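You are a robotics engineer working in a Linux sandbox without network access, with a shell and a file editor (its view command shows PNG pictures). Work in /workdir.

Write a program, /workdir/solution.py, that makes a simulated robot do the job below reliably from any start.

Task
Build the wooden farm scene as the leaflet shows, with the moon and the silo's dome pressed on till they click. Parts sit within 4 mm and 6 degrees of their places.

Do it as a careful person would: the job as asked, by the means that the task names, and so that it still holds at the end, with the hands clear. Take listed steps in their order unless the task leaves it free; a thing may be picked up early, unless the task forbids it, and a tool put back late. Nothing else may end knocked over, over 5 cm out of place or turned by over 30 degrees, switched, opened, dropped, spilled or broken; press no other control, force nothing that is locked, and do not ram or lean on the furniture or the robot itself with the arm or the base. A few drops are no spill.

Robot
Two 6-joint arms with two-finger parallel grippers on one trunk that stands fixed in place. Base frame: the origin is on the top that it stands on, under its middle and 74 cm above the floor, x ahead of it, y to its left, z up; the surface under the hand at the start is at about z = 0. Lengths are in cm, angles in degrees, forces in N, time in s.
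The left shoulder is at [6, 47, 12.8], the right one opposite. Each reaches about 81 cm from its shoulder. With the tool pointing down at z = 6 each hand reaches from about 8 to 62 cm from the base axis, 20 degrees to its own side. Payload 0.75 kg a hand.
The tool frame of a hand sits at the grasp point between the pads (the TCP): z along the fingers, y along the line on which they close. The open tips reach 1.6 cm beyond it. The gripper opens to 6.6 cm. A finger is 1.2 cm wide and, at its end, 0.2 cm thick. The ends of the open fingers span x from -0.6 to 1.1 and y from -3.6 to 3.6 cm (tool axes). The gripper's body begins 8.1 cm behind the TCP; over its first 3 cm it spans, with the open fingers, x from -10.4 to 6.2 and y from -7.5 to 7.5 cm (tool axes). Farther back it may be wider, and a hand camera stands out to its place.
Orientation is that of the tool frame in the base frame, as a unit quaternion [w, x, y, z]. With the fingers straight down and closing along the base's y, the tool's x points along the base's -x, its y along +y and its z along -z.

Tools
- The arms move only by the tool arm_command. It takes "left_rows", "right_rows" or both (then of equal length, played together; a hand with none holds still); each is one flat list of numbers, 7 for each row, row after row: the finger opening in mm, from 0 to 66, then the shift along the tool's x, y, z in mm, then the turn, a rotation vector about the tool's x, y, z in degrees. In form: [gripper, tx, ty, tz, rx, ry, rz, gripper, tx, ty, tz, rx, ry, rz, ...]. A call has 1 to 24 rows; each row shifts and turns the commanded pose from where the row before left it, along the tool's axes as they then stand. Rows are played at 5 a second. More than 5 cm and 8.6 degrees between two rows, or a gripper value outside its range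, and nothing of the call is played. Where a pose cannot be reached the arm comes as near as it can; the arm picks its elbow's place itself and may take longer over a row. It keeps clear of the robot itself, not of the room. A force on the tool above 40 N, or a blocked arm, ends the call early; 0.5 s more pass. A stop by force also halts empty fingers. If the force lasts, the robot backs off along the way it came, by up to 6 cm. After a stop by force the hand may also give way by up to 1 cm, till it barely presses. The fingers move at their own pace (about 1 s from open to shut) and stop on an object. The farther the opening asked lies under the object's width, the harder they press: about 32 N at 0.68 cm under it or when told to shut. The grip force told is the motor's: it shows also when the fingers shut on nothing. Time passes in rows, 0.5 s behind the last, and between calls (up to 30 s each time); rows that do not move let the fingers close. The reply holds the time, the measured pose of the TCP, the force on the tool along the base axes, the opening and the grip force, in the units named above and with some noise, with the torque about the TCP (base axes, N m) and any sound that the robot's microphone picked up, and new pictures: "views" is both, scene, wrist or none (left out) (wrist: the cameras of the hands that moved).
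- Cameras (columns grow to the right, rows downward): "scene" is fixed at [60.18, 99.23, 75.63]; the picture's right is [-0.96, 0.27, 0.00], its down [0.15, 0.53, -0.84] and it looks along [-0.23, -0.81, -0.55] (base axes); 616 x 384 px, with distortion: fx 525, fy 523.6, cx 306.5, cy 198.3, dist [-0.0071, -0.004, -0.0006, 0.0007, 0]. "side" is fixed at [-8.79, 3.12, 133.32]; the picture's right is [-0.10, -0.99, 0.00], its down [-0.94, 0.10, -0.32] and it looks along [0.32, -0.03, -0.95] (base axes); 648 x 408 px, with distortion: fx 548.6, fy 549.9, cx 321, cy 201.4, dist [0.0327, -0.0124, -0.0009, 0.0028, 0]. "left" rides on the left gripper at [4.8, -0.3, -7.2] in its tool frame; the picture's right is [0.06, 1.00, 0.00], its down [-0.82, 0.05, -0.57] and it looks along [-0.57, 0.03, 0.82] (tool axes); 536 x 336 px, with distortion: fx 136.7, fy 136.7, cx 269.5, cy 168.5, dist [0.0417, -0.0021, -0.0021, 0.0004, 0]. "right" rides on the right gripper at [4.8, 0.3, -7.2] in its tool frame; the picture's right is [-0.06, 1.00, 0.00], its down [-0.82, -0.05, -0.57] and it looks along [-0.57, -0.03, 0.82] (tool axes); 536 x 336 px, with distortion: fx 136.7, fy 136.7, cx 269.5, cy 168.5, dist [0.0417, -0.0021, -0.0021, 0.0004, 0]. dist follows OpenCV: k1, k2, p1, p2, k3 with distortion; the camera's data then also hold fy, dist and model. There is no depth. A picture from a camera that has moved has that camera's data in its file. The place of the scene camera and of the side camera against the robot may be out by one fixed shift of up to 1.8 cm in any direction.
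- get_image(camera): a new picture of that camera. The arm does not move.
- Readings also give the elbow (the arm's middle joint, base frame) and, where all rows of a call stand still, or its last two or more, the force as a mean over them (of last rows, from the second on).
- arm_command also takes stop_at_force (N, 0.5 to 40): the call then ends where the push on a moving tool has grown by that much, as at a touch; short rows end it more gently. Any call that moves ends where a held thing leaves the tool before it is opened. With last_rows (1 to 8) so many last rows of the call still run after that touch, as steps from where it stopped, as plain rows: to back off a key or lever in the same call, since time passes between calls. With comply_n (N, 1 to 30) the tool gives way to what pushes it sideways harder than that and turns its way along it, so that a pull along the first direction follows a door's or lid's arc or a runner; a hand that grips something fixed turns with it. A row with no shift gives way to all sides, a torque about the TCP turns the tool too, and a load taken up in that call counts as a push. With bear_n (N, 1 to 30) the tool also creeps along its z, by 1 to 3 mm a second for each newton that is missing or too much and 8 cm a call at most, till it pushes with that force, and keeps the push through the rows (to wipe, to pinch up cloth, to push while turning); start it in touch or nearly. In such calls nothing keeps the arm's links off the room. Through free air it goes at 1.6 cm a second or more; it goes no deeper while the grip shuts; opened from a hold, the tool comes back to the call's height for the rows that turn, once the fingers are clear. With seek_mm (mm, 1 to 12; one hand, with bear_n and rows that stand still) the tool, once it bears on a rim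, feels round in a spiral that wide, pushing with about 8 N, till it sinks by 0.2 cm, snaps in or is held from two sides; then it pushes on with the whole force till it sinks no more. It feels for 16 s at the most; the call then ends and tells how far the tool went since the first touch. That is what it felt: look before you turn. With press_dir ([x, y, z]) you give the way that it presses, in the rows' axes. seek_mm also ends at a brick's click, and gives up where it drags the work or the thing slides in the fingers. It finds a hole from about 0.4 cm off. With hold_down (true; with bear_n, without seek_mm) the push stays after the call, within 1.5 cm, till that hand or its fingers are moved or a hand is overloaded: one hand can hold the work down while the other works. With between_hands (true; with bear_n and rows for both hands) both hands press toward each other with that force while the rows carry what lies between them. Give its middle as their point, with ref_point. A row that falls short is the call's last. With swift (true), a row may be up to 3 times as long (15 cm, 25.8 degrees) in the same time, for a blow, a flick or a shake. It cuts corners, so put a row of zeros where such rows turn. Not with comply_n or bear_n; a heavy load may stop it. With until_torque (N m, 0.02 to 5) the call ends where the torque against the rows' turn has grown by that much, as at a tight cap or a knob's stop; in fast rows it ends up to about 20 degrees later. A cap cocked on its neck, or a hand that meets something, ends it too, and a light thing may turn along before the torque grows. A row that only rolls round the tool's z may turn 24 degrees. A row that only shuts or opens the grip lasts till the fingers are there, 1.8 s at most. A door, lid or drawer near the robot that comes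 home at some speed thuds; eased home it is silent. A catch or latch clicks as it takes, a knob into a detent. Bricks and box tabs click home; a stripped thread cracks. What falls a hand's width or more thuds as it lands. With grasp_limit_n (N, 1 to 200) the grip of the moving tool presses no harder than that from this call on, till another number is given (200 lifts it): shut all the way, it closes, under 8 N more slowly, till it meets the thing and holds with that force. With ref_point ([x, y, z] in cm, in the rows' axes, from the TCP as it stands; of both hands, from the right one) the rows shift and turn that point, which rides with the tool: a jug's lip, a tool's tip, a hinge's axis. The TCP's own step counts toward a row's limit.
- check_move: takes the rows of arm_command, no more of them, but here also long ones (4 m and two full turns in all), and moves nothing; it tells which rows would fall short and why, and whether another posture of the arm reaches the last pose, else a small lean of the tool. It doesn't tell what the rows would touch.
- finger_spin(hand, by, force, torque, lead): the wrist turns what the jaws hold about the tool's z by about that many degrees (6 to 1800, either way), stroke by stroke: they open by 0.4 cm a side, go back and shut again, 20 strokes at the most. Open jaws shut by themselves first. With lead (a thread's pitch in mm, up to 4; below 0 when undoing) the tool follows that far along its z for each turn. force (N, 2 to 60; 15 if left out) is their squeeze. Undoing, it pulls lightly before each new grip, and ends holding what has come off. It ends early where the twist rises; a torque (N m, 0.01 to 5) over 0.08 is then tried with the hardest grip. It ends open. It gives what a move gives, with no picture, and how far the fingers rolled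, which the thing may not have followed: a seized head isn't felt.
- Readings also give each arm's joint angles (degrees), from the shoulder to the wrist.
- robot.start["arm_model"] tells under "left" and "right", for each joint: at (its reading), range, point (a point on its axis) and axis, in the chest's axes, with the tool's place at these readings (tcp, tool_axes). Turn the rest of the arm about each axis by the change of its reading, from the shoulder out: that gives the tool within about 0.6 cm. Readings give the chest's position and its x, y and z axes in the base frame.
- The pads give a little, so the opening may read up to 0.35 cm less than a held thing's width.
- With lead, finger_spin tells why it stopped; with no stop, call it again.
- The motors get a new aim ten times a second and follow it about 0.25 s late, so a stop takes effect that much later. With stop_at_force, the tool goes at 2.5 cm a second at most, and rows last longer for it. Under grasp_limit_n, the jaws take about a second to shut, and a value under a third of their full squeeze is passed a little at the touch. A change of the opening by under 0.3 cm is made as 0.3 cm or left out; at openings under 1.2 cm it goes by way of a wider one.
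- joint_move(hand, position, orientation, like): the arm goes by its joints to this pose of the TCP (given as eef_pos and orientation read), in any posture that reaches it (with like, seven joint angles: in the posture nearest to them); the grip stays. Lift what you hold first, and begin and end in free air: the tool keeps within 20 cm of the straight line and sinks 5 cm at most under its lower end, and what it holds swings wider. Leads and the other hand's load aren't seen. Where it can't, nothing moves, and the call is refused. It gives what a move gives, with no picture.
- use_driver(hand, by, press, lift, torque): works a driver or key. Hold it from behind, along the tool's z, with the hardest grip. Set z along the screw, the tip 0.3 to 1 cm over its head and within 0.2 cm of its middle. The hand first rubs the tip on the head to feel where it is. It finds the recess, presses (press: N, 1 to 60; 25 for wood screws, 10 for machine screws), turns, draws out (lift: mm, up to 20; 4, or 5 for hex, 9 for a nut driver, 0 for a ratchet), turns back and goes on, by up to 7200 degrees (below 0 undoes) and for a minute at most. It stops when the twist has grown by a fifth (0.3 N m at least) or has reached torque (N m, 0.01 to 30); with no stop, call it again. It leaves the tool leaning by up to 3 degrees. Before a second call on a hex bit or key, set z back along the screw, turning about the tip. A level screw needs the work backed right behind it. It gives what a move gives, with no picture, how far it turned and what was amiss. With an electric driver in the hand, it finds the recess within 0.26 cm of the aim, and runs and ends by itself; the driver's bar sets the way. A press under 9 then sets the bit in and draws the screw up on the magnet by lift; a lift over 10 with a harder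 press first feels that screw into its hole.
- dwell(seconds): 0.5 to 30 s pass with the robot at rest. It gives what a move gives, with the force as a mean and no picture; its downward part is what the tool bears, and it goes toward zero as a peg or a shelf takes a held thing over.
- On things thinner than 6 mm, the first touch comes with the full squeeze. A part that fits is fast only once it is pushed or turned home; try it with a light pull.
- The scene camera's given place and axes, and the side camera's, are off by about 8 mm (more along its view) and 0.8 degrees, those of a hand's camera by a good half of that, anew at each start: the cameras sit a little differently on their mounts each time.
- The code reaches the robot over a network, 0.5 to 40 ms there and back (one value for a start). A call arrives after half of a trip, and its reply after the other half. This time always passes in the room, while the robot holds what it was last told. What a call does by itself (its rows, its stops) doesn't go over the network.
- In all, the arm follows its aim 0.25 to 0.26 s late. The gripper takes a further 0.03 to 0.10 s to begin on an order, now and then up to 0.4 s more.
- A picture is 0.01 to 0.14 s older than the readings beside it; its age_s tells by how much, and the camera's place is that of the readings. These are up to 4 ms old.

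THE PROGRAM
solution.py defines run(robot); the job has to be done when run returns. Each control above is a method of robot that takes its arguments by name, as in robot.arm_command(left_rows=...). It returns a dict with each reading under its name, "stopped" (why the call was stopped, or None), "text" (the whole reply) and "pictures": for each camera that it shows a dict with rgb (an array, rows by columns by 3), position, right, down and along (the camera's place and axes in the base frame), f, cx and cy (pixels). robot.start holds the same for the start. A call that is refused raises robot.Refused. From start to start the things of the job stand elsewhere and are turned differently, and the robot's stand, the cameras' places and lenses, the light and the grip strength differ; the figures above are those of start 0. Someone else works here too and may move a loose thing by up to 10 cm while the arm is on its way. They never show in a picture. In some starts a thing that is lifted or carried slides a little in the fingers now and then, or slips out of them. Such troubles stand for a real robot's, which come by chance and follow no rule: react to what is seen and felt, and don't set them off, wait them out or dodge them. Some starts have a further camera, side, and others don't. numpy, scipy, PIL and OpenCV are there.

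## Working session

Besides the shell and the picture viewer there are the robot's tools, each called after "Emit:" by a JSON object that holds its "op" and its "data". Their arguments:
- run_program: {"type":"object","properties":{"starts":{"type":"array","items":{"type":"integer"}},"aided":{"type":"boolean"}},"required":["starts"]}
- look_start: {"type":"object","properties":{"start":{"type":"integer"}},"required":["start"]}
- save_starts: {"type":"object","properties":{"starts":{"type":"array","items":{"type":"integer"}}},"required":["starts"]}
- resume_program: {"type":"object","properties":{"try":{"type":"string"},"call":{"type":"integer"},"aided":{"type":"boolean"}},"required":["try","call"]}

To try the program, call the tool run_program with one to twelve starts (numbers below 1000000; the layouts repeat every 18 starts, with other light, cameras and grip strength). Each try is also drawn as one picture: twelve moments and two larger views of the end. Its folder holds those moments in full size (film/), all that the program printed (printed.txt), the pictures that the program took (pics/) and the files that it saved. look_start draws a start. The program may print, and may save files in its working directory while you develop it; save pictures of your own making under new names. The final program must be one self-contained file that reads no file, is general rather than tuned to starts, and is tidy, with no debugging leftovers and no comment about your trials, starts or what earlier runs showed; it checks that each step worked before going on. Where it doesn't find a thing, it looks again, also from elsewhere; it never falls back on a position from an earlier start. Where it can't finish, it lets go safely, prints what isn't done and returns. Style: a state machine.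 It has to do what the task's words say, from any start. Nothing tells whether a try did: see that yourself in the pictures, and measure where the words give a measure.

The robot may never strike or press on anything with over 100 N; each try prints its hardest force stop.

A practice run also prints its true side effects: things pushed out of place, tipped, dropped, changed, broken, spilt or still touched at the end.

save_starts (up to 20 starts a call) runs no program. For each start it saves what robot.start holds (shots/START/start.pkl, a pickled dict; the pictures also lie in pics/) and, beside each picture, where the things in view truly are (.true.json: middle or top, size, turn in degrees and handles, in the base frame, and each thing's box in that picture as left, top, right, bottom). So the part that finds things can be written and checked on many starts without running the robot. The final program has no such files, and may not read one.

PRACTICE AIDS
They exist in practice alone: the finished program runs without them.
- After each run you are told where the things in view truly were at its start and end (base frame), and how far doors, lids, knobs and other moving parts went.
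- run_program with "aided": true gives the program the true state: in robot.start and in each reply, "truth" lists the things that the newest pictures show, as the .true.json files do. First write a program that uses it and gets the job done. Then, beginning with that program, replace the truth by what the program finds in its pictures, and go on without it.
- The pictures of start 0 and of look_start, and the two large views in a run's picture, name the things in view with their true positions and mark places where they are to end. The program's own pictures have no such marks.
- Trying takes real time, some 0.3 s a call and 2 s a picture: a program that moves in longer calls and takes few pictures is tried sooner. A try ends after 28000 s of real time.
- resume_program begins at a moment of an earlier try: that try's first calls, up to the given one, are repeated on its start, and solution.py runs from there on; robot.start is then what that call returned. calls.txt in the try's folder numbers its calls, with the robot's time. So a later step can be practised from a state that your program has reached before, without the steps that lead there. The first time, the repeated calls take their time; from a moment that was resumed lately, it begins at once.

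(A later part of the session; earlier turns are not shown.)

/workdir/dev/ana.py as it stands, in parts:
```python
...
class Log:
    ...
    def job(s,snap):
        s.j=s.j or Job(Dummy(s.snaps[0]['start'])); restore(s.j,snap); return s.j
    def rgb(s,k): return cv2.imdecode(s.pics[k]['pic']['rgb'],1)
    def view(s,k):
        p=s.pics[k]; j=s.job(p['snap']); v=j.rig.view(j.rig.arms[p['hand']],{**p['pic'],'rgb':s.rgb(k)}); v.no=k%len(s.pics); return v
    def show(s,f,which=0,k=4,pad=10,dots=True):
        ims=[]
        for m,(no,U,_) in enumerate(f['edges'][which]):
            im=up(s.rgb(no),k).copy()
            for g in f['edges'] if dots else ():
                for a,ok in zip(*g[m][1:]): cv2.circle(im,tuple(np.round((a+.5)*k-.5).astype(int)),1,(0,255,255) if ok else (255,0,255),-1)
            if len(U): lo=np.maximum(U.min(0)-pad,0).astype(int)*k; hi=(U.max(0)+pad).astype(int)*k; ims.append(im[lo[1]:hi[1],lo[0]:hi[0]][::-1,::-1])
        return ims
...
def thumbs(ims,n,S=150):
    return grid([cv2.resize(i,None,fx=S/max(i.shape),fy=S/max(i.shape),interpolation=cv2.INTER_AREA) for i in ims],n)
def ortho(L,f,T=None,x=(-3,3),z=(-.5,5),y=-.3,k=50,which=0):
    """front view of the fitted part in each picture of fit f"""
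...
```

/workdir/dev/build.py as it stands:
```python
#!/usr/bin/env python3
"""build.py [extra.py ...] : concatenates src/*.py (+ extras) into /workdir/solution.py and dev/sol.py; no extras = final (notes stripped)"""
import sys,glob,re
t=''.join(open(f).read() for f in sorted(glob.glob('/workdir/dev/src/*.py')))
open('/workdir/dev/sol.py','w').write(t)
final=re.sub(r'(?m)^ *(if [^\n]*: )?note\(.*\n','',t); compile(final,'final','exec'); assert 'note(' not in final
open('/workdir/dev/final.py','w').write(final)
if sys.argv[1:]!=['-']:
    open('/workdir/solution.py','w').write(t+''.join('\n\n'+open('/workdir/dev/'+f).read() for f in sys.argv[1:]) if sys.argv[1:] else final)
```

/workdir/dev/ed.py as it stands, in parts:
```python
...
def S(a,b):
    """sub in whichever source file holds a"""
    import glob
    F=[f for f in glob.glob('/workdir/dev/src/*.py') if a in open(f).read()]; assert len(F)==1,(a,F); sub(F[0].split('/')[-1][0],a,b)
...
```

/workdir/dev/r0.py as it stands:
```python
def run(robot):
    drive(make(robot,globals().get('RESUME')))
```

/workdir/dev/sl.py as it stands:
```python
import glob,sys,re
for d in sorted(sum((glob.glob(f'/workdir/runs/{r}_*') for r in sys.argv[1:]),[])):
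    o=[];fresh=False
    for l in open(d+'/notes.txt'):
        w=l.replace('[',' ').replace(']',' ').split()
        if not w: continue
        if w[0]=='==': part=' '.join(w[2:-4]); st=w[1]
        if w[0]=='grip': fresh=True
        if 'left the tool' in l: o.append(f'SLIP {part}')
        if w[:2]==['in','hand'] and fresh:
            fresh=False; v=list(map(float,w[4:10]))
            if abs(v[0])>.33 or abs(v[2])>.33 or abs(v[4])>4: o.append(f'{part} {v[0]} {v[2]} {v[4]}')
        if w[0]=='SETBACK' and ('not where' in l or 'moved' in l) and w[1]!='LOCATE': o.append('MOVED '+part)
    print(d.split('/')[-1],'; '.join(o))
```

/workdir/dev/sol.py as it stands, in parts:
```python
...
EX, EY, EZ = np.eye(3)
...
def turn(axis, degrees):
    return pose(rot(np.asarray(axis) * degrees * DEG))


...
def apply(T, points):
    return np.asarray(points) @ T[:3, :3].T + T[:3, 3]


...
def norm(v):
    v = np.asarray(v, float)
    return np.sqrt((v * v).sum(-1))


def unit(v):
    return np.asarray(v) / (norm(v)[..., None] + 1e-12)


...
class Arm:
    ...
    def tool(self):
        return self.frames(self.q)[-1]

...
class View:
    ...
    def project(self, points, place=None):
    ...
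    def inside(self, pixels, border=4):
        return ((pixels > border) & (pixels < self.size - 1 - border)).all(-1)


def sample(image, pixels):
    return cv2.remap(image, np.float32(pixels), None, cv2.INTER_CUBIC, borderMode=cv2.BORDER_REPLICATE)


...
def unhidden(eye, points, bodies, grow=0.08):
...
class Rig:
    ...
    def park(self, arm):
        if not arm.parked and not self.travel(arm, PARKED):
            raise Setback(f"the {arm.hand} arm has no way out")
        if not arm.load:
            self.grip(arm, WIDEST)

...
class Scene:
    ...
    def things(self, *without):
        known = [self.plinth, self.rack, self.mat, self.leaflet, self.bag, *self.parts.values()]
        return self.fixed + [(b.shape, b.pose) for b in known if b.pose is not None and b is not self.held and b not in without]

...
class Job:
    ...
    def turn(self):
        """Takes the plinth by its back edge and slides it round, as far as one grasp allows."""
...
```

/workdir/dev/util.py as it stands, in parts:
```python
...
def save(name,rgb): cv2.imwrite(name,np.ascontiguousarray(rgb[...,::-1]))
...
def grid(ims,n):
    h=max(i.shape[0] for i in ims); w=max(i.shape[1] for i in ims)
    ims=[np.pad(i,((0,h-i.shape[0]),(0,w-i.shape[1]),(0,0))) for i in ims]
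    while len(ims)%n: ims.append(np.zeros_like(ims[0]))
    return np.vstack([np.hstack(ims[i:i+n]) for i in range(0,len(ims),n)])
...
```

```bash
cd /workdir/dev && cat > e1.py <<'E'
from ed import *
S('''        moved = norm(apply(arm.hold - before''','''        self.rig.park(self.viewer)
        moved = norm(apply(arm.hold - before''')
E
python3 e1.py; python3 build.py -; cat > t1.py <<'E'
from ana import *
ims=[]
for r in ('041_start101','041_start93','041_start96'):
    L=Log(r)
    f=[f for f in L.fits if f['part']=='cow' and f['by']=='measure'][0]
    ims+=L.show(f,k=8,pad=6)[:2]
    ims+=ortho(L,f)[:1]
    f=[f for f in L.fits if f['part']=='cow'][0]
    ims+=ortho(L,f)[:1]
save('/tmp/a.png',thumbs(ims,4,S=270))
E
python3 t1.py; ./w 041_start101 1290 1420 'pq|stick' | cut -c1-130 | head -50
```

```text
== RELEASE autumn tree call 1294
== CHECK autumn tree call 1302
measure 0.76 [0.06 -0.01 -0.06 0.12 1.03 -0.94] 0.81 [0. 0.03 0.06 -0.17 -0.42 0.02]
CHECK 0.76 [0.03 -0.01 -0.1] 0.12 1.48
== CHOOSE autumn tree call 1304
== LOCATE cow call 1304
located 0.75 [0.16 -0.03 -0.03 -0.46 -0.41 0.39]
== PLAN cow call 1314
plan left left False 2.23 (0.1, 0, 2.9)
== PICK cow call 1314
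again 0.80 55.74 57.75 [-0.02 -0.01 0.03 -0.02 0.02 -0.16]
grip 0.48 [0.04 -0.05 0.1 0.11 0.05 0.22]
== CARRY cow call 1331
== INSERT cow call 1335
in hand 0.36 141.75 [-0.09 0.01 -0. 0.25 -0.44 0.01]
measure 0.36 [-0. -0.02 0.02 0.31 0.22 -0.19] 0.76 [-0.01 0. -0.09 0.13 0.7 -0.04]
hop [-0.04 -0. 0.02] [0.09 -0.01 -0.2]
in hand 0.37 133.50 [-0.15 0. -0.03 -0.13 -0.97 0.23]
measure 0.35 [0.14 -0.01 0.02 -0.05 -0.04 0.25] 0.78 [-0.01 0.07 -0.05 0.04 0.21 -0.09]
hop [-0.03 -0.03 0.17] [0.73 -0.03 -0.74]
in hand 0.36 136.75 [-0.3 0.02 -0.09 0.12 16.07 0.27]
measure 0.37 [0. 0.03 -0.01 0.07 0.35 0.34] 0.79 [0. -0.02 0.04 0.03 0.02 -0.1]
hop [-0.05 0.06 0.19] [0.57 0.01 -0.59]
in hand 0.32 144.75 [-0.3 0.02 0.02 0.19 11.97 0.11]
measure 0.31 [0.04 0.04 -0.04 0.11 0.53 0.27] 0.78 [0.01 0.03 -0.01 -0.04 0.07 0.11]
hop [-0.1 -0.01 0.2] [0.64 0.02 -0.71]
in hand 0.27 129.25 [-0.43 -0. -0.08 -0.09 11.85 0.09]
SETBACK INSERT cow the cow is not seen in the hand 
== RECOVER cow call 1400
plinth 0.63 0.63 [-0.17 0.18 0.05 0.07 -0.13 -0.91]
== PLAN cow call 1407
plan left left False 1.26 (0.1, 0, 2.9)
== CARRY cow call 1407
== INSERT cow call 1411
in hand 0.35 141.25 [-0.38 0. -0.14 0.14 9.9 -0.]
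measure 0.33 [0.01 0.02 -0.04 -0.06 0.06 0.35] 0.75 [0.01 0.04 -0.06 0.03 0.17 -0.04]
hop [0.02 0.03 0.13] [0.22 -0.02 -1.17]
in hand 0.33 72.00 [-0.02 -0. 0. -0.04 0.15 -0.01]
measure 0.31 [0.01 0.01 0.01 -0.12 0.54 0.26] 0.67 [0.01 -0.05 -0.01 0.03 0.13 -0.03]
gone in [0.16 -0.03 0.01] 0.16 0.99
```

View /tmp/a.png

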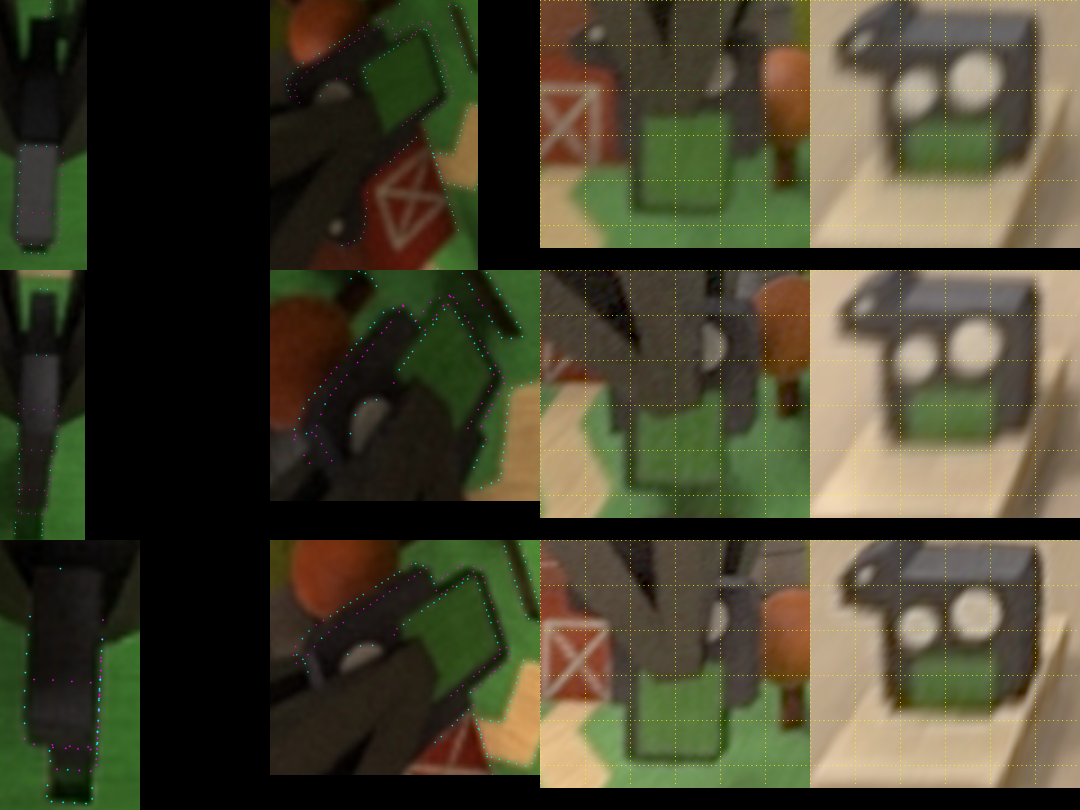

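```bash
cd /workdir/dev && python3 build.py H.py r0.py; rm -rf ../runs/04[2-9]_start100/log0*.pkl; df -h /workdir | tail -1; du -sh ../runs
```

```text
/dev/vda        252G  5.9G   76G   8% /
4.4G	../runs
```

Emit:
{"op": "run_program", "data": {"starts": [104,105,106,107,108,109,110,111,112,113,114,115]}}

```text
start 104: the program ran to its end; ended at 1937 s after 1438 calls; force stops 0; side effects: none; picture: runs/050_start104/film.png
truly, at the start (base frame, cm): farm plinth middle [38.2, 2.9, 2.5], turned -5.0 degrees; night sky panel middle [51.6, 30.0, 8.4], turned -90.0 degrees; wide hill middle [44.5, 30.0, 5.3], turned -90.0 degrees; dark green hill middle [38.0, 36.5, 3.7], turned -90.0 degrees; ploughed hill middle [38.0, 23.5, 3.4], turned -90.0 degrees; picket fence middle [31.5, 36.0, 2.6], turned -90.0 degrees; picket fence middle [31.5, 25.0, 2.6], turned -90.0 degrees; wooden cow middle [25.0, 30.4, 3.0], turned -90.0 degrees; tall fir middle [46.7, -16.3, 5.0], turned 118.0 degrees; short fir middle [51.4, -19.4, 4.0], turned -153.0 degrees; short fir middle [50.4, -31.8, 4.0], turned -134.0 degrees; autumn tree middle [52.2, -36.7, 3.3], turned -136.0 degrees; wooden barn middle [41.1, -14.7, 2.8], turned -60.0 degrees; barn roof middle [32.9, -15.6, 2.1], turned -27.0 degrees; wooden house middle [37.5, -33.5, 3.0], turned 162.0 degrees; house roof middle [26.4, -25.9, 2.1], turned -110.0 degrees
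truly, at the end (base frame, cm): farm plinth middle [31.9, 1.9, 2.5], turned -90.0 degrees; night sky panel middle [39.3, 1.9, 9.7], turned -90.0 degrees; wide hill middle [37.2, 1.9, 6.6], turned -90.0 degrees; dark green hill middle [35.1, 7.4, 5.0], turned -90.0 degrees; ploughed hill middle [35.1, -3.6, 4.7], turned -90.0 degrees; picket fence middle [24.2, 9.3, 3.9], turned 90.0 degrees; picket fence middle [24.3, -5.7, 3.9], turned -90.0 degrees; wooden cow middle [24.7, 2.2, 4.3], turned -90.0 degrees; tall fir middle [32.5, -8.1, 6.3], turned 79.0 degrees; short fir middle [27.3, -8.1, 5.3], turned -114.0 degrees; short fir middle [27.2, 11.9, 5.3], turned -66.0 degrees; autumn tree middle [28.3, 0.6, 4.5], turned -80.0 degrees; wooden barn middle [31.1, 8.1, 5.4], turned -90.0 degrees; barn roof middle [31.1, 8.1, 8.3], turned 90.0 degrees; wooden house middle [30.5, -3.3, 5.6], turned -90.0 degrees; house roof middle [30.5, -3.3, 8.7], turned -90.0 degrees

start 105: the program ran to its end; ended at 2024 s after 1525 calls; force stops 0; side effects: none; picture: runs/050_start105/film.png
truly, at the start (base frame, cm): farm plinth middle [38.2, 1.9, 2.5], turned 100.0 degrees; night sky panel middle [51.6, 30.0, 8.4], turned -90.0 degrees; wide hill middle [44.5, 30.0, 5.3], turned -90.0 degrees; dark green hill middle [38.0, 36.5, 3.7], turned -90.0 degrees; ploughed hill middle [38.0, 23.5, 3.4], turned -90.0 degrees; picket fence middle [31.5, 36.0, 2.6], turned -90.0 degrees; picket fence middle [31.5, 25.0, 2.6], turned -90.0 degrees; wooden cow middle [25.0, 30.4, 3.0], turned -90.0 degrees; tall fir middle [53.8, -4.1, 5.0], turned 135.0 degrees; short fir middle [37.5, -23.1, 4.0], turned -179.0 degrees; short fir middle [54.3, -21.4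, 4.0], turned 60.0 degrees; autumn tree middle [54.5, -36.2, 3.3], turned -114.0 degrees; wooden barn middle [41.5, -17.0, 2.8], turned -90.0 degrees; barn roof middle [32.5, -35.3, 2.1], turned 68.0 degrees; wooden house middle [44.5, -27.2, 3.0], turned 42.0 degrees; house roof middle [13.2, -19.4, 1.5], turned -90.0 degrees
truly, at the end (base frame, cm): farm plinth middle [34.2, 1.7, 2.5], turned -94.0 degrees; night sky panel middle [41.6, 1.1, 9.7], turned -94.0 degrees; wide hill middle [39.6, 1.2, 6.6], turned -95.0 degrees; dark green hill middle [37.9, 6.9, 5.0], turned -95.0 degrees; ploughed hill middle [37.0, -4.1, 4.7], turned -94.0 degrees; picket fence middle [27.3, 9.7, 3.9], turned 86.0 degrees; picket fence middle [26.1, -5.2, 3.9], turned -94.0 degrees; wooden cow middle [27.1, 2.6, 4.3], turned -94.0 degrees; tall fir middle [34.1, -8.3, 6.3], turned 85.0 degrees; short fir middle [30.4, 12.0, 5.3], turned -164.0 degrees; short fir middle [28.9, -7.9, 5.3], turned 67.0 degrees; autumn tree middle [30.6, 0.8, 4.5], turned -61.0 degrees; wooden barn middle [34.0, 7.9, 5.4], turned -95.0 degrees; barn roof middle [34.0, 7.9, 8.3], turned 85.0 degrees; wooden house middle [32.5, -3.4, 5.6], turned -95.0 degrees; house roof middle [32.5, -3.4, 8.7], turned -96.0 degrees

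start 106: the program ran to its end; ended at 1880 s after 1442 calls; force stops 0; side effects: none; picture: runs/050_start106/film.png
truly, at the start (base frame, cm): farm plinth middle [35.0, 3.0, 2.5], turned -90.0 degrees; night sky panel middle [51.6, 30.0, 8.4], turned -90.0 degrees; wide hill middle [44.5, 30.0, 5.3], turned -90.0 degrees; dark green hill middle [38.0, 36.5, 3.7], turned -90.0 degrees; ploughed hill middle [38.0, 23.5, 3.4], turned -90.0 degrees; picket fence middle [31.5, 36.0, 2.6], turned -90.0 degrees; picket fence middle [31.5, 25.0, 2.6], turned -90.0 degrees; wooden cow middle [25.0, 30.4, 3.0], turned -90.0 degrees; tall fir middle [45.5, -17.8, 5.0], turned 72.0 degrees; short fir middle [35.3, -31.2, 4.0], turned 34.0 degrees; short fir middle [55.8, -28.3, 3.4], turned -98.0 degrees; autumn tree middle [47.7, -31.8, 3.3], turned -90.0 degrees; wooden barn middle [49.0, 8.7, 2.8], turned 136.0 degrees; barn roof middle [32.6, -22.7, 2.1], turned -112.0 degrees; wooden house middle [46.3, -24.2, 3.0], turned 151.0 degrees; house roof middle [28.2, -31.4, 2.1], turned -137.0 degrees
truly, at the end (base frame, cm): farm plinth middle [35.1, 2.9, 2.5], turned -90.0 degrees; night sky panel middle [42.5, 2.9, 9.7], turned -90.0 degrees; wide hill middle [40.4, 2.9, 6.6], turned -90.0 degrees; dark green hill middle [38.3, 8.4, 5.0], turned -90.0 degrees; ploughed hill middle [38.3, -2.6, 4.7], turned -90.0 degrees; picket fence middle [27.6, 10.4, 3.9], turned -90.0 degrees; picket fence middle [27.5, -4.6, 3.9], turned -90.0 degrees; wooden cow middle [27.9, 3.3, 4.3], turned -90.0 degrees; tall fir middle [35.6, -7.1, 6.3], turned 133.0 degrees; short fir middle [30.6, 12.9, 5.3], turned -43.0 degrees; short fir middle [30.4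, -7.1, 5.3], turned -47.0 degrees; autumn tree middle [31.5, 1.7, 4.5], turned 142.0 degrees; wooden barn middle [34.4, 9.1, 5.4], turned -91.0 degrees; barn roof middle [34.4, 9.2, 8.3], turned -91.0 degrees; wooden house middle [33.7, -2.3, 5.6], turned -90.0 degrees; house roof middle [33.7, -2.3, 8.7], turned -91.0 degrees

start 107: the program ran to its end; ended at 1895 s after 1440 calls; force stops 0; side effects: none; picture: runs/050_start107/film.png
truly, at the start (base frame, cm): farm plinth middle [37.0, 1.8, 2.5], turned 14.0 degrees; night sky panel middle [51.6, 30.0, 8.4], turned -90.0 degrees; wide hill middle [44.5, 30.0, 5.3], turned -90.0 degrees; dark green hill middle [38.0, 36.5, 3.7], turned -90.0 degrees; ploughed hill middle [38.0, 23.5, 3.4], turned -90.0 degrees; picket fence middle [31.5, 36.0, 2.6], turned -90.0 degrees; picket fence middle [31.5, 25.0, 2.6], turned -90.0 degrees; wooden cow middle [25.0, 30.4, 3.0], turned -90.0 degrees; tall fir middle [45.8, -16.5, 5.0], turned 175.0 degrees; short fir middle [35.2, -26.3, 4.0], turned 37.0 degrees; short fir middle [50.5, -21.4, 4.0], turned 8.0 degrees; autumn tree middle [42.7, -31.4, 3.3], turned 4.0 degrees; wooden barn middle [41.5, -17.0, 2.8], turned -90.0 degrees; barn roof middle [33.0, -15.0, 2.1], turned 176.0 degrees; wooden house middle [54.0, -33.1, 3.0], turned -18.0 degrees; house roof middle [32.5, -32.0, 2.1], turned 83.0 degrees
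truly, at the end (base frame, cm): farm plinth middle [31.8, 0.9, 2.5], turned -88.0 degrees; night sky panel middle [39.2, 1.1, 9.7], turned -89.0 degrees; wide hill middle [37.1, 1.1, 6.6], turned -89.0 degrees; dark green hill middle [34.8, 6.5, 5.0], turned -89.0 degrees; ploughed hill middle [35.1, -4.5, 4.7], turned -88.0 degrees; picket fence middle [24.0, 8.3, 3.9], turned -88.0 degrees; picket fence middle [24.4, -6.8, 3.9], turned -88.0 degrees; wooden cow middle [24.6, 1.1, 4.3], turned -88.0 degrees; tall fir middle [32.6, -9.0, 6.3], turned 136.0 degrees; short fir middle [26.9, 10.8, 5.3], turned -38.0 degrees; short fir middle [27.5, -9.2, 5.3], turned 58.0 degrees; autumn tree middle [28.2, -0.4, 4.5], turned -140.0 degrees; wooden barn middle [30.8, 7.1, 5.4], turned -89.0 degrees; barn roof middle [30.9, 7.1, 8.3], turned -89.0 degrees; wooden house middle [30.5, -4.3, 5.6], turned -89.0 degrees; house roof middle [30.6, -4.3, 8.7], turned 91.0 degrees

start 108: the program ran to its end; ended at 1990 s after 1502 calls; force stops 0; side effects: none; picture: runs/050_start108/film.png
truly, at the start (base frame, cm): farm plinth middle [30.0, -2.0, 2.5], turned -90.0 degrees; night sky panel middle [46.6, 25.0, 8.4], turned -90.0 degrees; wide hill middle [39.5, 25.0, 5.3], turned -90.0 degrees; dark green hill middle [33.0, 31.5, 3.7], turned -90.0 degrees; ploughed hill middle [33.0, 18.5, 3.4], turned -90.0 degrees; picket fence middle [26.5, 31.0, 2.6], turned -90.0 degrees; picket fence middle [26.5, 20.0, 2.6], turned -90.0 degrees; wooden cow middle [20.0, 25.4, 3.0], turned -90.0 degrees; tall fir middle [46.6, -12.7, 5.0], turned 48.0 degrees; short fir middle [42.6, -41.9, 4.0], turned 111.0 degrees; short fir middle [33.8, -35.8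, 4.0], turned 10.0 degrees; autumn tree middle [52.7, -31.8, 1.1], turned 115.0 degrees; wooden barn middle [44.3, -1.8, 2.8], turned -126.0 degrees; barn roof middle [28.0, -22.0, 2.1], turned -90.0 degrees; wooden house middle [41.1, -24.8, 3.0], turned -169.0 degrees; house roof middle [22.0, -30.6, 2.1], turned -144.0 degrees
truly, at the end (base frame, cm): farm plinth middle [30.0, -1.8, 2.5], turned -90.0 degrees; night sky panel middle [37.5, -1.8, 9.7], turned -89.0 degrees; wide hill middle [35.3, -1.7, 6.6], turned -90.0 degrees; dark green hill middle [33.2, 3.7, 5.0], turned -90.0 degrees; ploughed hill middle [33.3, -7.3, 4.7], turned -90.0 degrees; picket fence middle [22.4, 5.7, 3.9], turned -90.0 degrees; picket fence middle [22.5, -9.3, 3.9], turned -90.0 degrees; wooden cow middle [22.8, -1.5, 4.3], turned -90.0 degrees; tall fir middle [30.7, -11.8, 6.3], turned -2.0 degrees; short fir middle [25.5, -11.8, 5.3], turned 116.0 degrees; short fir middle [25.4, 8.2, 5.3], turned -168.0 degrees; autumn tree middle [26.4, -3.0, 4.5], turned 100.0 degrees; wooden barn middle [29.2, 4.4, 5.4], turned -90.0 degrees; barn roof middle [29.2, 4.4, 8.3], turned -89.0 degrees; wooden house middle [28.7, -7.0, 5.6], turned -90.0 degrees; house roof middle [28.7, -7.0, 8.7], turned -90.0 degrees

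start 109: the program ran to its end; ended at 1898 s after 1416 calls; force stops 0; side effects: none; picture: runs/050_start109/film.png
truly, at the start (base frame, cm): farm plinth middle [35.0, 3.0, 2.5], turned -90.0 degrees; night sky panel middle [51.6, 30.0, 8.4], turned -90.0 degrees; wide hill middle [44.5, 30.0, 5.3], turned -90.0 degrees; dark green hill middle [38.0, 36.5, 3.7], turned -90.0 degrees; ploughed hill middle [38.0, 23.5, 3.4], turned -90.0 degrees; picket fence middle [31.5, 36.0, 2.6], turned -90.0 degrees; picket fence middle [31.5, 25.0, 2.6], turned -90.0 degrees; wooden cow middle [25.0, 30.4, 3.0], turned -90.0 degrees; tall fir middle [51.4, -7.1, 5.0], turned 158.0 degrees; short fir middle [54.8, -36.4, 4.0], turned -83.0 degrees; short fir middle [42.4, -23.1, 4.0], turned -75.0 degrees; autumn tree middle [44.2, -36.6, 3.3], turned -132.0 degrees; wooden barn middle [37.4, -17.2, 2.8], turned -78.0 degrees; barn roof middle [28.9, -36.5, 2.1], turned 80.0 degrees; wooden house middle [55.8, -30.9, 2.9], turned 100.0 degrees; house roof middle [31.1, -28.4, 2.1], turned 6.0 degrees
truly, at the end (base frame, cm): farm plinth middle [35.0, 2.9, 2.5], turned -90.0 degrees; night sky panel middle [42.4, 2.9, 9.7], turned -90.0 degrees; wide hill middle [40.3, 2.9, 6.6], turned -90.0 degrees; dark green hill middle [38.3, 8.4, 5.0], turned -91.0 degrees; ploughed hill middle [38.2, -2.6, 4.7], turned -91.0 degrees; picket fence middle [27.5, 10.4, 3.9], turned -90.0 degrees; picket fence middle [27.4, -4.6, 3.9], turned -90.0 degrees; wooden cow middle [27.9, 3.3, 4.3], turned -90.0 degrees; tall fir middle [35.6, -7.0, 6.3], turned 101.0 degrees; short fir middle [30.4, -7.0, 5.3], turned -36.0 degrees; short fir middle [30.5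, 13.0, 5.3], turned -23.0 degrees; autumn tree middle [31.4, 1.8, 4.5], turned -61.0 degrees; wooden barn middle [34.3, 9.2, 5.4], turned -90.0 degrees; barn roof middle [34.3, 9.1, 8.3], turned 89.0 degrees; wooden house middle [33.6, -2.2, 5.6], turned -90.0 degrees; house roof middle [33.6, -2.2, 8.7], turned 89.0 degrees

start 110: the program ran to its end; ended at 1864 s after 1434 calls; force stops 0; side effects: none; picture: runs/050_start110/film.png
truly, at the start (base frame, cm): farm plinth middle [35.0, 3.0, 2.5], turned -90.0 degrees; night sky panel middle [51.6, 30.0, 8.4], turned -90.0 degrees; wide hill middle [44.5, 30.0, 5.3], turned -90.0 degrees; dark green hill middle [38.0, 36.5, 3.7], turned -90.0 degrees; ploughed hill middle [38.0, 23.5, 3.4], turned -90.0 degrees; picket fence middle [31.5, 36.0, 2.6], turned -90.0 degrees; picket fence middle [31.5, 25.0, 2.6], turned -90.0 degrees; wooden cow middle [25.0, 30.4, 3.0], turned -90.0 degrees; tall fir middle [48.5, -13.2, 5.0], turned -15.0 degrees; short fir middle [46.4, -24.4, 4.0], turned 150.0 degrees; short fir middle [45.9, -28.9, 4.0], turned 116.0 degrees; autumn tree middle [40.7, -30.9, 3.3], turned -13.0 degrees; wooden barn middle [36.3, -18.7, 2.8], turned 75.0 degrees; barn roof middle [16.2, -18.3, 1.5], turned -118.0 degrees; wooden house middle [40.0, -36.7, 3.0], turned 1.0 degrees; house roof middle [33.0, -25.5, 2.1], turned -90.0 degrees
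truly, at the end (base frame, cm): farm plinth middle [34.9, 3.1, 2.5], turned -91.0 degrees; night sky panel middle [42.3, 3.0, 9.7], turned -91.0 degrees; wide hill middle [40.2, 3.0, 6.6], turned -91.0 degrees; dark green hill middle [38.1, 8.6, 5.0], turned -91.0 degrees; ploughed hill middle [38.0, -2.4, 4.7], turned -91.0 degrees; picket fence middle [27.4, 10.7, 3.9], turned -90.0 degrees; picket fence middle [27.2, -4.3, 3.9], turned -91.0 degrees; wooden cow middle [27.7, 3.5, 4.3], turned -91.0 degrees; tall fir middle [35.4, -6.9, 6.3], turned -18.0 degrees; short fir middle [30.2, -6.8, 5.3], turned -155.0 degrees; short fir middle [30.4, 13.2, 5.3], turned 10.0 degrees; autumn tree middle [31.3, 2.0, 4.5], turned -24.0 degrees; wooden barn middle [34.2, 9.3, 5.4], turned -92.0 degrees; barn roof middle [34.2, 9.3, 8.3], turned -92.0 degrees; wooden house middle [33.4, -2.1, 5.6], turned -91.0 degrees; house roof middle [33.4, -2.1, 8.7], turned 89.0 degrees

start 111: the program ran to its end; ended at 1975 s after 1473 calls; force stops 0; side effects: none; picture: runs/050_start111/film.png
truly, at the start (base frame, cm): farm plinth middle [35.0, 3.0, 2.5], turned -90.0 degrees; night sky panel middle [51.6, 30.0, 8.4], turned -90.0 degrees; wide hill middle [44.5, 30.0, 5.3], turned -90.0 degrees; dark green hill middle [38.0, 36.5, 3.7], turned -90.0 degrees; ploughed hill middle [38.0, 23.5, 3.4], turned -90.0 degrees; picket fence middle [31.5, 36.0, 2.6], turned -90.0 degrees; picket fence middle [31.5, 25.0, 2.6], turned -90.0 degrees; wooden cow middle [25.0, 30.4, 3.0], turned -90.0 degrees; tall fir middle [50.5, -13.1, 5.0], turned 31.0 degrees; short fir middle [54.3, -36.2, 4.0], turned 101.0 degrees; short fir middle [46.6, -34.1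, 4.0], turned 43.0 degrees; autumn tree middle [34.7, -31.0, 3.3], turned -156.0 degrees; wooden barn middle [41.1, -13.7, 2.8], turned 12.0 degrees; barn roof middle [31.6, -13.5, 2.1], turned -15.0 degrees; wooden house middle [53.6, -22.7, 3.0], turned 105.0 degrees; house roof middle [32.3, -36.8, 2.1], turned 81.0 degrees
truly, at the end (base frame, cm): farm plinth middle [35.0, 3.1, 2.5], turned -90.0 degrees; night sky panel middle [42.4, 3.1, 9.7], turned -90.0 degrees; wide hill middle [40.3, 3.1, 6.6], turned -90.0 degrees; dark green hill middle [38.2, 8.5, 5.0], turned -90.0 degrees; ploughed hill middle [38.2, -2.5, 4.7], turned -90.0 degrees; picket fence middle [27.4, 10.6, 3.9], turned -90.0 degrees; picket fence middle [27.4, -4.5, 3.9], turned -90.0 degrees; wooden cow middle [27.8, 3.4, 4.3], turned -91.0 degrees; tall fir middle [35.6, -6.9, 6.3], turned 37.0 degrees; short fir middle [30.4, 13.0, 5.3], turned -168.0 degrees; short fir middle [30.4, -7.0, 5.3], turned 93.0 degrees; autumn tree middle [31.4, 1.9, 4.5], turned 84.0 degrees; wooden barn middle [34.2, 9.2, 5.4], turned -90.0 degrees; barn roof middle [34.3, 9.2, 8.3], turned -90.0 degrees; wooden house middle [33.6, -2.2, 5.6], turned -90.0 degrees; house roof middle [33.6, -2.2, 8.7], turned 91.0 degrees

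start 112: the program ran to its end; ended at 1850 s after 1376 calls; force stops 0; side effects: none; picture: runs/050_start112/film.png
truly, at the start (base frame, cm): farm plinth middle [30.0, -2.0, 2.5], turned -90.0 degrees; night sky panel middle [46.6, 25.0, 8.4], turned -90.0 degrees; wide hill middle [39.5, 25.0, 5.3], turned -90.0 degrees; dark green hill middle [33.0, 31.5, 3.7], turned -90.0 degrees; ploughed hill middle [33.0, 18.5, 3.4], turned -90.0 degrees; picket fence middle [26.5, 31.0, 2.6], turned -90.0 degrees; picket fence middle [26.5, 20.0, 2.6], turned -90.0 degrees; wooden cow middle [20.0, 25.4, 3.0], turned -90.0 degrees; tall fir middle [46.3, 0.8, 5.0], turned 27.0 degrees; short fir middle [32.2, -43.0, 3.4], turned 9.0 degrees; short fir middle [51.0, -31.5, 3.4], turned -61.0 degrees; autumn tree middle [43.9, -39.1, 3.3], turned 171.0 degrees; wooden barn middle [38.4, -20.2, 2.8], turned -132.0 degrees; barn roof middle [28.0, -22.0, 2.1], turned -90.0 degrees; wooden house middle [40.6, -27.4, 3.0], turned -70.0 degrees; house roof middle [24.8, -35.5, 2.1], turned -18.0 degrees
truly, at the end (base frame, cm): farm plinth middle [30.0, -2.0, 2.5], turned -90.0 degrees; night sky panel middle [37.4, -2.0, 9.7], turned -90.0 degrees; wide hill middle [35.3, -1.9, 6.6], turned -90.0 degrees; dark green hill middle [33.2, 3.5, 5.0], turned -90.0 degrees; ploughed hill middle [33.2, -7.4, 4.7], turned -90.0 degrees; picket fence middle [22.4, 5.5, 3.9], turned -90.0 degrees; picket fence middle [22.4, -9.5, 3.9], turned -90.0 degrees; wooden cow middle [22.8, -1.6, 4.3], turned -90.0 degrees; tall fir middle [30.6, -12.0, 6.3], turned -41.0 degrees; short fir middle [25.3, 8.0, 5.3], turned 147.0 degrees; short fir middle [25.4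, -12.0, 5.3], turned -71.0 degrees; autumn tree middle [26.4, -3.2, 4.5], turned 33.0 degrees; wooden barn middle [29.2, 4.3, 5.4], turned -90.0 degrees; barn roof middle [29.2, 4.3, 8.3], turned -90.0 degrees; wooden house middle [28.6, -7.2, 5.6], turned -90.0 degrees; house roof middle [28.6, -7.2, 8.7], turned 90.0 degrees

start 113: the program ran to its end; ended at 2009 s after 1533 calls; force stops 0; side effects: none; picture: runs/050_start113/film.png
truly, at the start (base frame, cm): farm plinth middle [34.7, 1.5, 2.5], turned -89.0 degrees; night sky panel middle [51.0, 28.8, 8.4], turned -89.0 degrees; wide hill middle [43.8, 28.7, 5.3], turned -89.0 degrees; dark green hill middle [37.2, 35.1, 3.7], turned -89.0 degrees; ploughed hill middle [37.4, 22.1, 3.4], turned -89.0 degrees; picket fence middle [30.7, 34.5, 2.6], turned -89.0 degrees; picket fence middle [30.9, 23.5, 2.6], turned -89.0 degrees; wooden cow middle [24.3, 28.7, 3.0], turned -89.0 degrees; tall fir middle [42.7, -17.1, 5.0], turned -56.0 degrees; short fir middle [41.4, -36.0, 4.0], turned 4.0 degrees; short fir middle [56.9, -39.2, 1.2], turned 144.0 degrees; autumn tree middle [48.1, -34.1, 3.3], turned -17.0 degrees; wooden barn middle [51.2, -12.3, 2.8], turned 100.0 degrees; barn roof middle [26.7, -23.2, 2.1], turned -170.0 degrees; wooden house middle [38.7, -24.9, 3.0], turned -18.0 degrees; house roof middle [32.3, -37.4, 2.1], turned -163.0 degrees
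truly, at the end (base frame, cm): farm plinth middle [34.7, 1.5, 2.5], turned -89.0 degrees; night sky panel middle [42.1, 1.6, 9.7], turned -89.0 degrees; wide hill middle [40.0, 1.7, 6.6], turned -89.0 degrees; dark green hill middle [37.8, 7.1, 5.0], turned -89.0 degrees; ploughed hill middle [38.0, -3.9, 4.7], turned -89.0 degrees; picket fence middle [27.0, 8.9, 3.9], turned -89.0 degrees; picket fence middle [27.2, -6.1, 3.9], turned -89.0 degrees; wooden cow middle [27.5, 1.8, 4.3], turned -89.0 degrees; tall fir middle [35.5, -8.4, 6.3], turned -33.0 degrees; short fir middle [29.9, 11.4, 5.3], turned 66.0 degrees; short fir middle [30.3, -8.5, 5.3], turned 45.0 degrees; autumn tree middle [31.1, 0.3, 4.5], turned -94.0 degrees; wooden barn middle [33.8, 7.8, 5.4], turned -89.0 degrees; barn roof middle [33.8, 7.8, 8.3], turned -89.0 degrees; wooden house middle [33.4, -3.6, 5.6], turned -89.0 degrees; house roof middle [33.4, -3.6, 8.7], turned -89.0 degrees

start 114: the program ran to its end; ended at 1839 s after 1378 calls; force stops 0; side effects: none; picture: runs/050_start114/film.png
truly, at the start (base frame, cm): farm plinth middle [35.0, 3.0, 2.5], turned -90.0 degrees; night sky panel middle [51.6, 30.0, 8.4], turned -90.0 degrees; wide hill middle [44.5, 30.0, 5.3], turned -90.0 degrees; dark green hill middle [38.0, 36.5, 3.7], turned -90.0 degrees; ploughed hill middle [38.0, 23.5, 3.4], turned -90.0 degrees; picket fence middle [31.5, 36.0, 2.6], turned -90.0 degrees; picket fence middle [31.5, 25.0, 2.6], turned -90.0 degrees; wooden cow middle [25.0, 30.4, 3.0], turned -90.0 degrees; tall fir middle [50.3, 1.6, 5.0], turned 171.0 degrees; short fir middle [41.0, -23.4, 4.0], turned 7.0 degrees; short fir middle [44.8, -25.8, 4.0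], turned -174.0 degrees; autumn tree middle [52.9, -19.6, 3.3], turned 112.0 degrees; wooden barn middle [50.0, 8.5, 2.8], turned -140.0 degrees; barn roof middle [23.7, -16.1, 2.1], turned -112.0 degrees; wooden house middle [38.1, -34.8, 3.0], turned -79.0 degrees; house roof middle [32.4, -21.6, 2.1], turned 71.0 degrees
truly, at the end (base frame, cm): farm plinth middle [34.9, 3.0, 2.5], turned -90.0 degrees; night sky panel middle [42.3, 3.0, 9.7], turned -90.0 degrees; wide hill middle [40.2, 3.0, 6.6], turned -90.0 degrees; dark green hill middle [38.1, 8.5, 5.0], turned -90.0 degrees; ploughed hill middle [38.1, -2.5, 4.7], turned -90.0 degrees; picket fence middle [27.3, 10.5, 3.9], turned -90.0 degrees; picket fence middle [27.3, -4.5, 3.9], turned -90.0 degrees; wooden cow middle [27.7, 3.3, 4.3], turned -89.0 degrees; tall fir middle [35.5, -7.0, 6.3], turned 99.0 degrees; short fir middle [30.3, 13.0, 5.3], turned 66.0 degrees; short fir middle [30.3, -7.0, 5.3], turned -134.0 degrees; autumn tree middle [31.3, 1.8, 4.5], turned 100.0 degrees; wooden barn middle [34.1, 9.2, 5.4], turned -90.0 degrees; barn roof middle [34.1, 9.1, 8.3], turned -90.0 degrees; wooden house middle [33.5, -2.2, 5.6], turned -90.0 degrees; house roof middle [33.5, -2.2, 8.7], turned 90.0 degrees

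start 115: the program ran to its end; ended at 1926 s after 1465 calls; force stops 0; side effects: none; picture: runs/050_start115/film.png
truly, at the start (base frame, cm): farm plinth middle [29.0, 2.7, 2.5], turned 1.0 degrees; night sky panel middle [46.6, 25.0, 8.4], turned -90.0 degrees; wide hill middle [39.5, 25.0, 5.3], turned -90.0 degrees; dark green hill middle [33.0, 31.5, 3.7], turned -90.0 degrees; ploughed hill middle [33.0, 18.5, 3.4], turned -90.0 degrees; picket fence middle [26.5, 31.0, 2.6], turned -90.0 degrees; picket fence middle [26.5, 20.0, 2.6], turned -90.0 degrees; wooden cow middle [20.0, 25.4, 3.0], turned -90.0 degrees; tall fir middle [49.4, -0.1, 5.0], turned 60.0 degrees; short fir middle [40.7, -32.8, 4.0], turned -81.0 degrees; short fir middle [49.5, -28.4, 4.0], turned 49.0 degrees; autumn tree middle [46.0, -38.8, 3.3], turned -19.0 degrees; wooden barn middle [47.8, -7.2, 2.8], turned 16.0 degrees; barn roof middle [9.6, -27.7, 1.5], turned 99.0 degrees; wooden house middle [32.5, -41.4, 3.0], turned -146.0 degrees; house roof middle [24.9, -28.0, 2.1], turned 2.0 degrees
truly, at the end (base frame, cm): farm plinth middle [30.8, -2.3, 2.5], turned -87.0 degrees; night sky panel middle [38.2, -2.0, 9.7], turned -87.0 degrees; wide hill middle [36.1, -2.1, 6.6], turned -87.0 degrees; dark green hill middle [33.7, 3.3, 5.0], turned -87.0 degrees; ploughed hill middle [34.3, -7.7, 4.7], turned -87.0 degrees; picket fence middle [22.8, 4.8, 3.9], turned -87.0 degrees; picket fence middle [23.6, -10.2, 3.9], turned -88.0 degrees; wooden cow middle [23.6, -2.3, 4.3], turned -88.0 degrees; tall fir middle [31.9, -12.3, 6.3], turned 8.0 degrees; short fir middle [26.7, -12.6, 5.3], turned -39.0 degrees; short fir middle [25.7,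 7.4, 5.3], turned 60.0 degrees; autumn tree middle [27.3, -3.7, 4.5], turned -158.0 degrees; wooden barn middle [29.7, 3.8, 5.4], turned -87.0 degrees; barn roof middle [29.7, 3.9, 8.3], turned -88.0 degrees; wooden house middle [29.7, -7.6, 5.6], turned -87.0 degrees; house roof middle [29.7, -7.6, 8.7], turned 93.0 degrees
```

```bash
cd /workdir/dev && ./b 050 | cut -c1-900; python3 sl.py 050 | awk 'NF>1'
```

```text
050_start104 <95 NB tow left 28 28 0> bar:aside sky:l1 moo:r1(0.78 0.04 3.20) wh:l1 ph:lr1 gh:l1 hou:r1 sil:r1 bar:l1 hrf:r2 dom:r1(0.89 0.09 3.36) <865 NB snap -1.70 16.40> dom:r0(0.84 0.35 1.80) brf:r1 tfr:r2 lfr:r1 rfr:r1 at:r1 cow:l1 lfe:l1 rfe:l3 calls 1436
050_start105 <119 NB tow right 45 45 0> <119 TURN None the plinth does not turn> <146 NB tow right 45 45 0> <174 NB tow right 43 43 0> sky:l4 moo:r2 wh:l1 ph:lr1 <599 NB not in 0.13 0.14 0.62 0.68 7.89> gh:l3 hou:r1 sil:r1 bar:r1 hrf:r1 dom:r1(0.85 0.07 3.24) <967 NB snap -1.30 11.30> dom:r0(0.84 0.18 3.04) brf:r1(0.70 0.22 0.80) tfr:r1 lfr:r1 rfr:r1 at:r1 cow:l1 lfe:l2 rfe:l1 calls 1523
050_start106 bar:aside sky:l1 moo:r2 <352 NB not in 0.11 0.03 0.82 0.89 5.58> wh:l2 ph:lr1 <531 NB not in 0.12 0.12 0.61 0.66 7.68> gh:l2 hou:r1 sil:r1 bar:l1 hrf:r2 dom:r1(0.84 0.09 3.49) <902 NB snap -0.20 13.00> dom:r0 brf:r1 tfr:r1 lfr:r1 rfr:r1 at:r1 cow:l1(0.67 0.23 1.75) lfe:l1 rfe:l1 calls 1440
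050_start107 <103 NB tow left 32 32 0> sky:l2 moo:r2 wh:l1 ph:lr1 gh:l1 hou:r1 sil:r1 bar:r2 hrf:r1 dom:r1 <856 NB snap -1.30 19.00> dom:r0(0.85 0.30 1.71) brf:r1 tfr:r2 lfr:r2 rfr:r1 at:r1 cow:l1 lfe:l1 rfe:l2 calls 1438
050_start108 bar:aside sky:l3 moo:r2 wh:l1 <441 NB not in -0.11 0.11 0.76 0.80 8.58> ph:lr2 gh:l1 hou:r1 sil:r1 bar:l1 hrf:r3(0.71 0.24 1.41) dom:r1(0.83 0.08 5.11) <891 NB snap -0.60 8.50> dom:r0 brf:r2(0.80 0.21 0.62) tfr:r1 <1071 NB hard route right> lfr:r1 rfr:r1 at:aside at:r1 cow:l1(0.70 0.23 1.37) lfe:l1 rfe:l2 calls 1500
050_start109 sky:l1 moo:r1 wh:l1 ph:lr2 <436 NB examined 1.83 0 2> <448 NB not in 0.05 0.24 0.56 0.67 6.99> gh:l4 hou:aside hou:r1(0.75 0.12 4.26) sil:r1 bar:r1 hrf:r1(0.64 0.21 3.47) dom:r1(0.73 0.07 4.02) brf:r1 tfr:r1 lfr:r3 rfr:r1 at:r1 cow:l1(0.59 0.18 4.47) lfe:l1 rfe:l1 calls 1414
050_start110 sky:l1 moo:r3 <298 NB not in 0.1 0.17 0.73 0.86 5.10> wh:l2 ph:lr1 <469 NB examined 1.15 0 2> gh:l1 hou:r1 sil:r1 bar:r1 hrf:r1 dom:r1(0.88 0.11 4.40) <821 NB snap -0.20 11.50> dom:r0(0.75 0.27 1.37) brf:l1 tfr:r1 lfr:r1 rfr:r1 at:r1 <1190 NB not in 0.21 -0.03 0.87 0.91 1.77> cow:l4 lfe:l1(0.79 0.17 3.59) rfe:l3 calls 1432
050_start111 sky:l2 moo:r1 wh:l1 ph:lr2 gh:l1(0.69 0.21 0.67) hou:r1 sil:r1 bar:r2 hrf:r2 dom:r3(0.80 0.07 3.11) <855 NB snap -1.00 14.20> dom:r0(0.80 0.30 2.24) brf:r1 tfr:r1 lfr:r1 rfr:r1 at:r4 cow:l2 lfe:l1(0.72 0.18 3.04) rfe:l1 calls 1471
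050_start112 sky:l1 <162 PICK moon the moon is not where it was> <169 LOCATE moon the moon is not where it was> moo:r1 wh:l1 ph:lr1 gh:l1 hou:r1 sil:r1 bar:r1 hrf:r2 dom:r1(0.85 0.07 4.63) <798 NB snap -1.00 16.90> dom:r0(0.64 0.11 3.49) brf:r2 tfr:r1 lfr:r1(0.66 0.12 3.29) <1054 NB hard route left> rfr:r1 at:r2 cow:l1(0.57 0.18 3.19) lfe:l1 rfe:l1 calls 1374
050_start113 bar:aside sky:l7 moo:r1 wh:l1 ph:lr1 gh:l2 hou:r1 sil:r1 bar:l1 hrf:r1 dom:r1(0.87 0.08 4.57) <902 NB snap -1.00 12.50> dom:r0 brf:r1 tfr:r2 lfr:r2 rfr:aside rfr:r1 at:r1 cow:l1 lfe:l1 rfe:l2 calls 1531
050_start114 bar:aside sky:l1 moo:r1 wh:l1 ph:lr1 gh:l1 hou:r1 sil:r1 bar:l1 hrf:r1 dom:r1(0.77 0.10 3.13) <812 NB snap -1.40 17.50> dom:r0(0.68 0.36 1.17) brf:l1 tfr:r1 lfr:r1 rfr:r1 at:r1 cow:l1 lfe:l2 rfe:l1 calls 1376
050_start115 <108 NB tow left 30 30 0> sky:l1 <204 NB parked other> moo:aside moo:r1 wh:l1 ph:lr1 gh:l1 hou:r1 sil:r1 bar:r1 hrf:r1 dom:r2(0.88 0.04 4.37) <872 NB snap -2.60 24.00> dom:r0(0.75 0.14 5.11) brf:r3 tfr:r1 lfr:r1 rfr:r1 at:r1 cow:l1(0.63 0.21 1.77) lfe:l2(0.76 0.18 3.91) rfe:l2 calls 1463
050_start104 ploughed hill -0.24 0.34 -0.57; barn 0.18 0.59 -3.4; house roof -0.04 0.36 2.5
050_start105 barn -0.28 0.92 0.12
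050_start109 green hill -0.18 0.22 10.41
050_start110 green hill 0.58 0.27 2.76; house roof 0.25 0.73 0.97
050_start112 MOVED moon
```

```bash
cd /workdir/dev; cat > t1.py <<'E'
from ana import *
ims=[]
L=Log('050_start104')
def face(name,sgn,y,k=40):
    best=None
    for no,p in enumerate(L.pics):
        T=p['snap']['parts'][name]['pose']
        if T is None or p['snap']['held']==name: continue
        j=L.job(p['snap']); a=j.rig.arms[p['hand']]; eye=(a.tool@a.mount)[:3,3]; T=T@turn(EZ,0 if sgn>0 else 180); c=apply(T,(0,y,2))
        f=unit(c-eye)@T[:3,1]; m=f/norm(c-eye)
        if f>.3 and (best is None or m>best[0]):
            v=L.view(no); pts=apply(T,[(x,y,z) for x in(-2,0,2) for z in(1.5,2.5)])
            if v.inside(v.project(pts)).all() and unhidden(eye,pts,v.screens+j.scene.things(j.parts[name])).all(): best=(m,no,v,T)
    _,no,v,T=best; X,Z=np.meshgrid(np.arange(-3.3,3.3,1/k),np.arange(4.3,-.3,-1/k))
    return (255*(sample(L.rgb(no),v.project(apply(T,np.dstack([X,X*0+y,Z]))))/255)**.7).astype('u1')
for s in (1,-1):
    for n,y in (('left fence',-.3),('right fence',-.3),('house roof',-1.8),('barn roof',-2)): ims.append(face(n,s,y))
save('/tmp/a.png',grid(ims,4))
E
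python3 t1.py; ls ../runs/050_start104/ ../runs/050_start104/film
```

```text
../runs/050_start104/:
calls.txt
film
film.png
log.pkl
log0000.pkl
log0150.pkl
notes.txt
pics
printed.txt
solution.py

../runs/050_start104/film:
00_0s.png
01_47s.png
02_95s.png
03_172s.png
04_296s.png
05_456s.png
06_665s.png
07_822s.png
08_1014s.png
09_1317s.png
10_1618s.png
11_1937s.png
```

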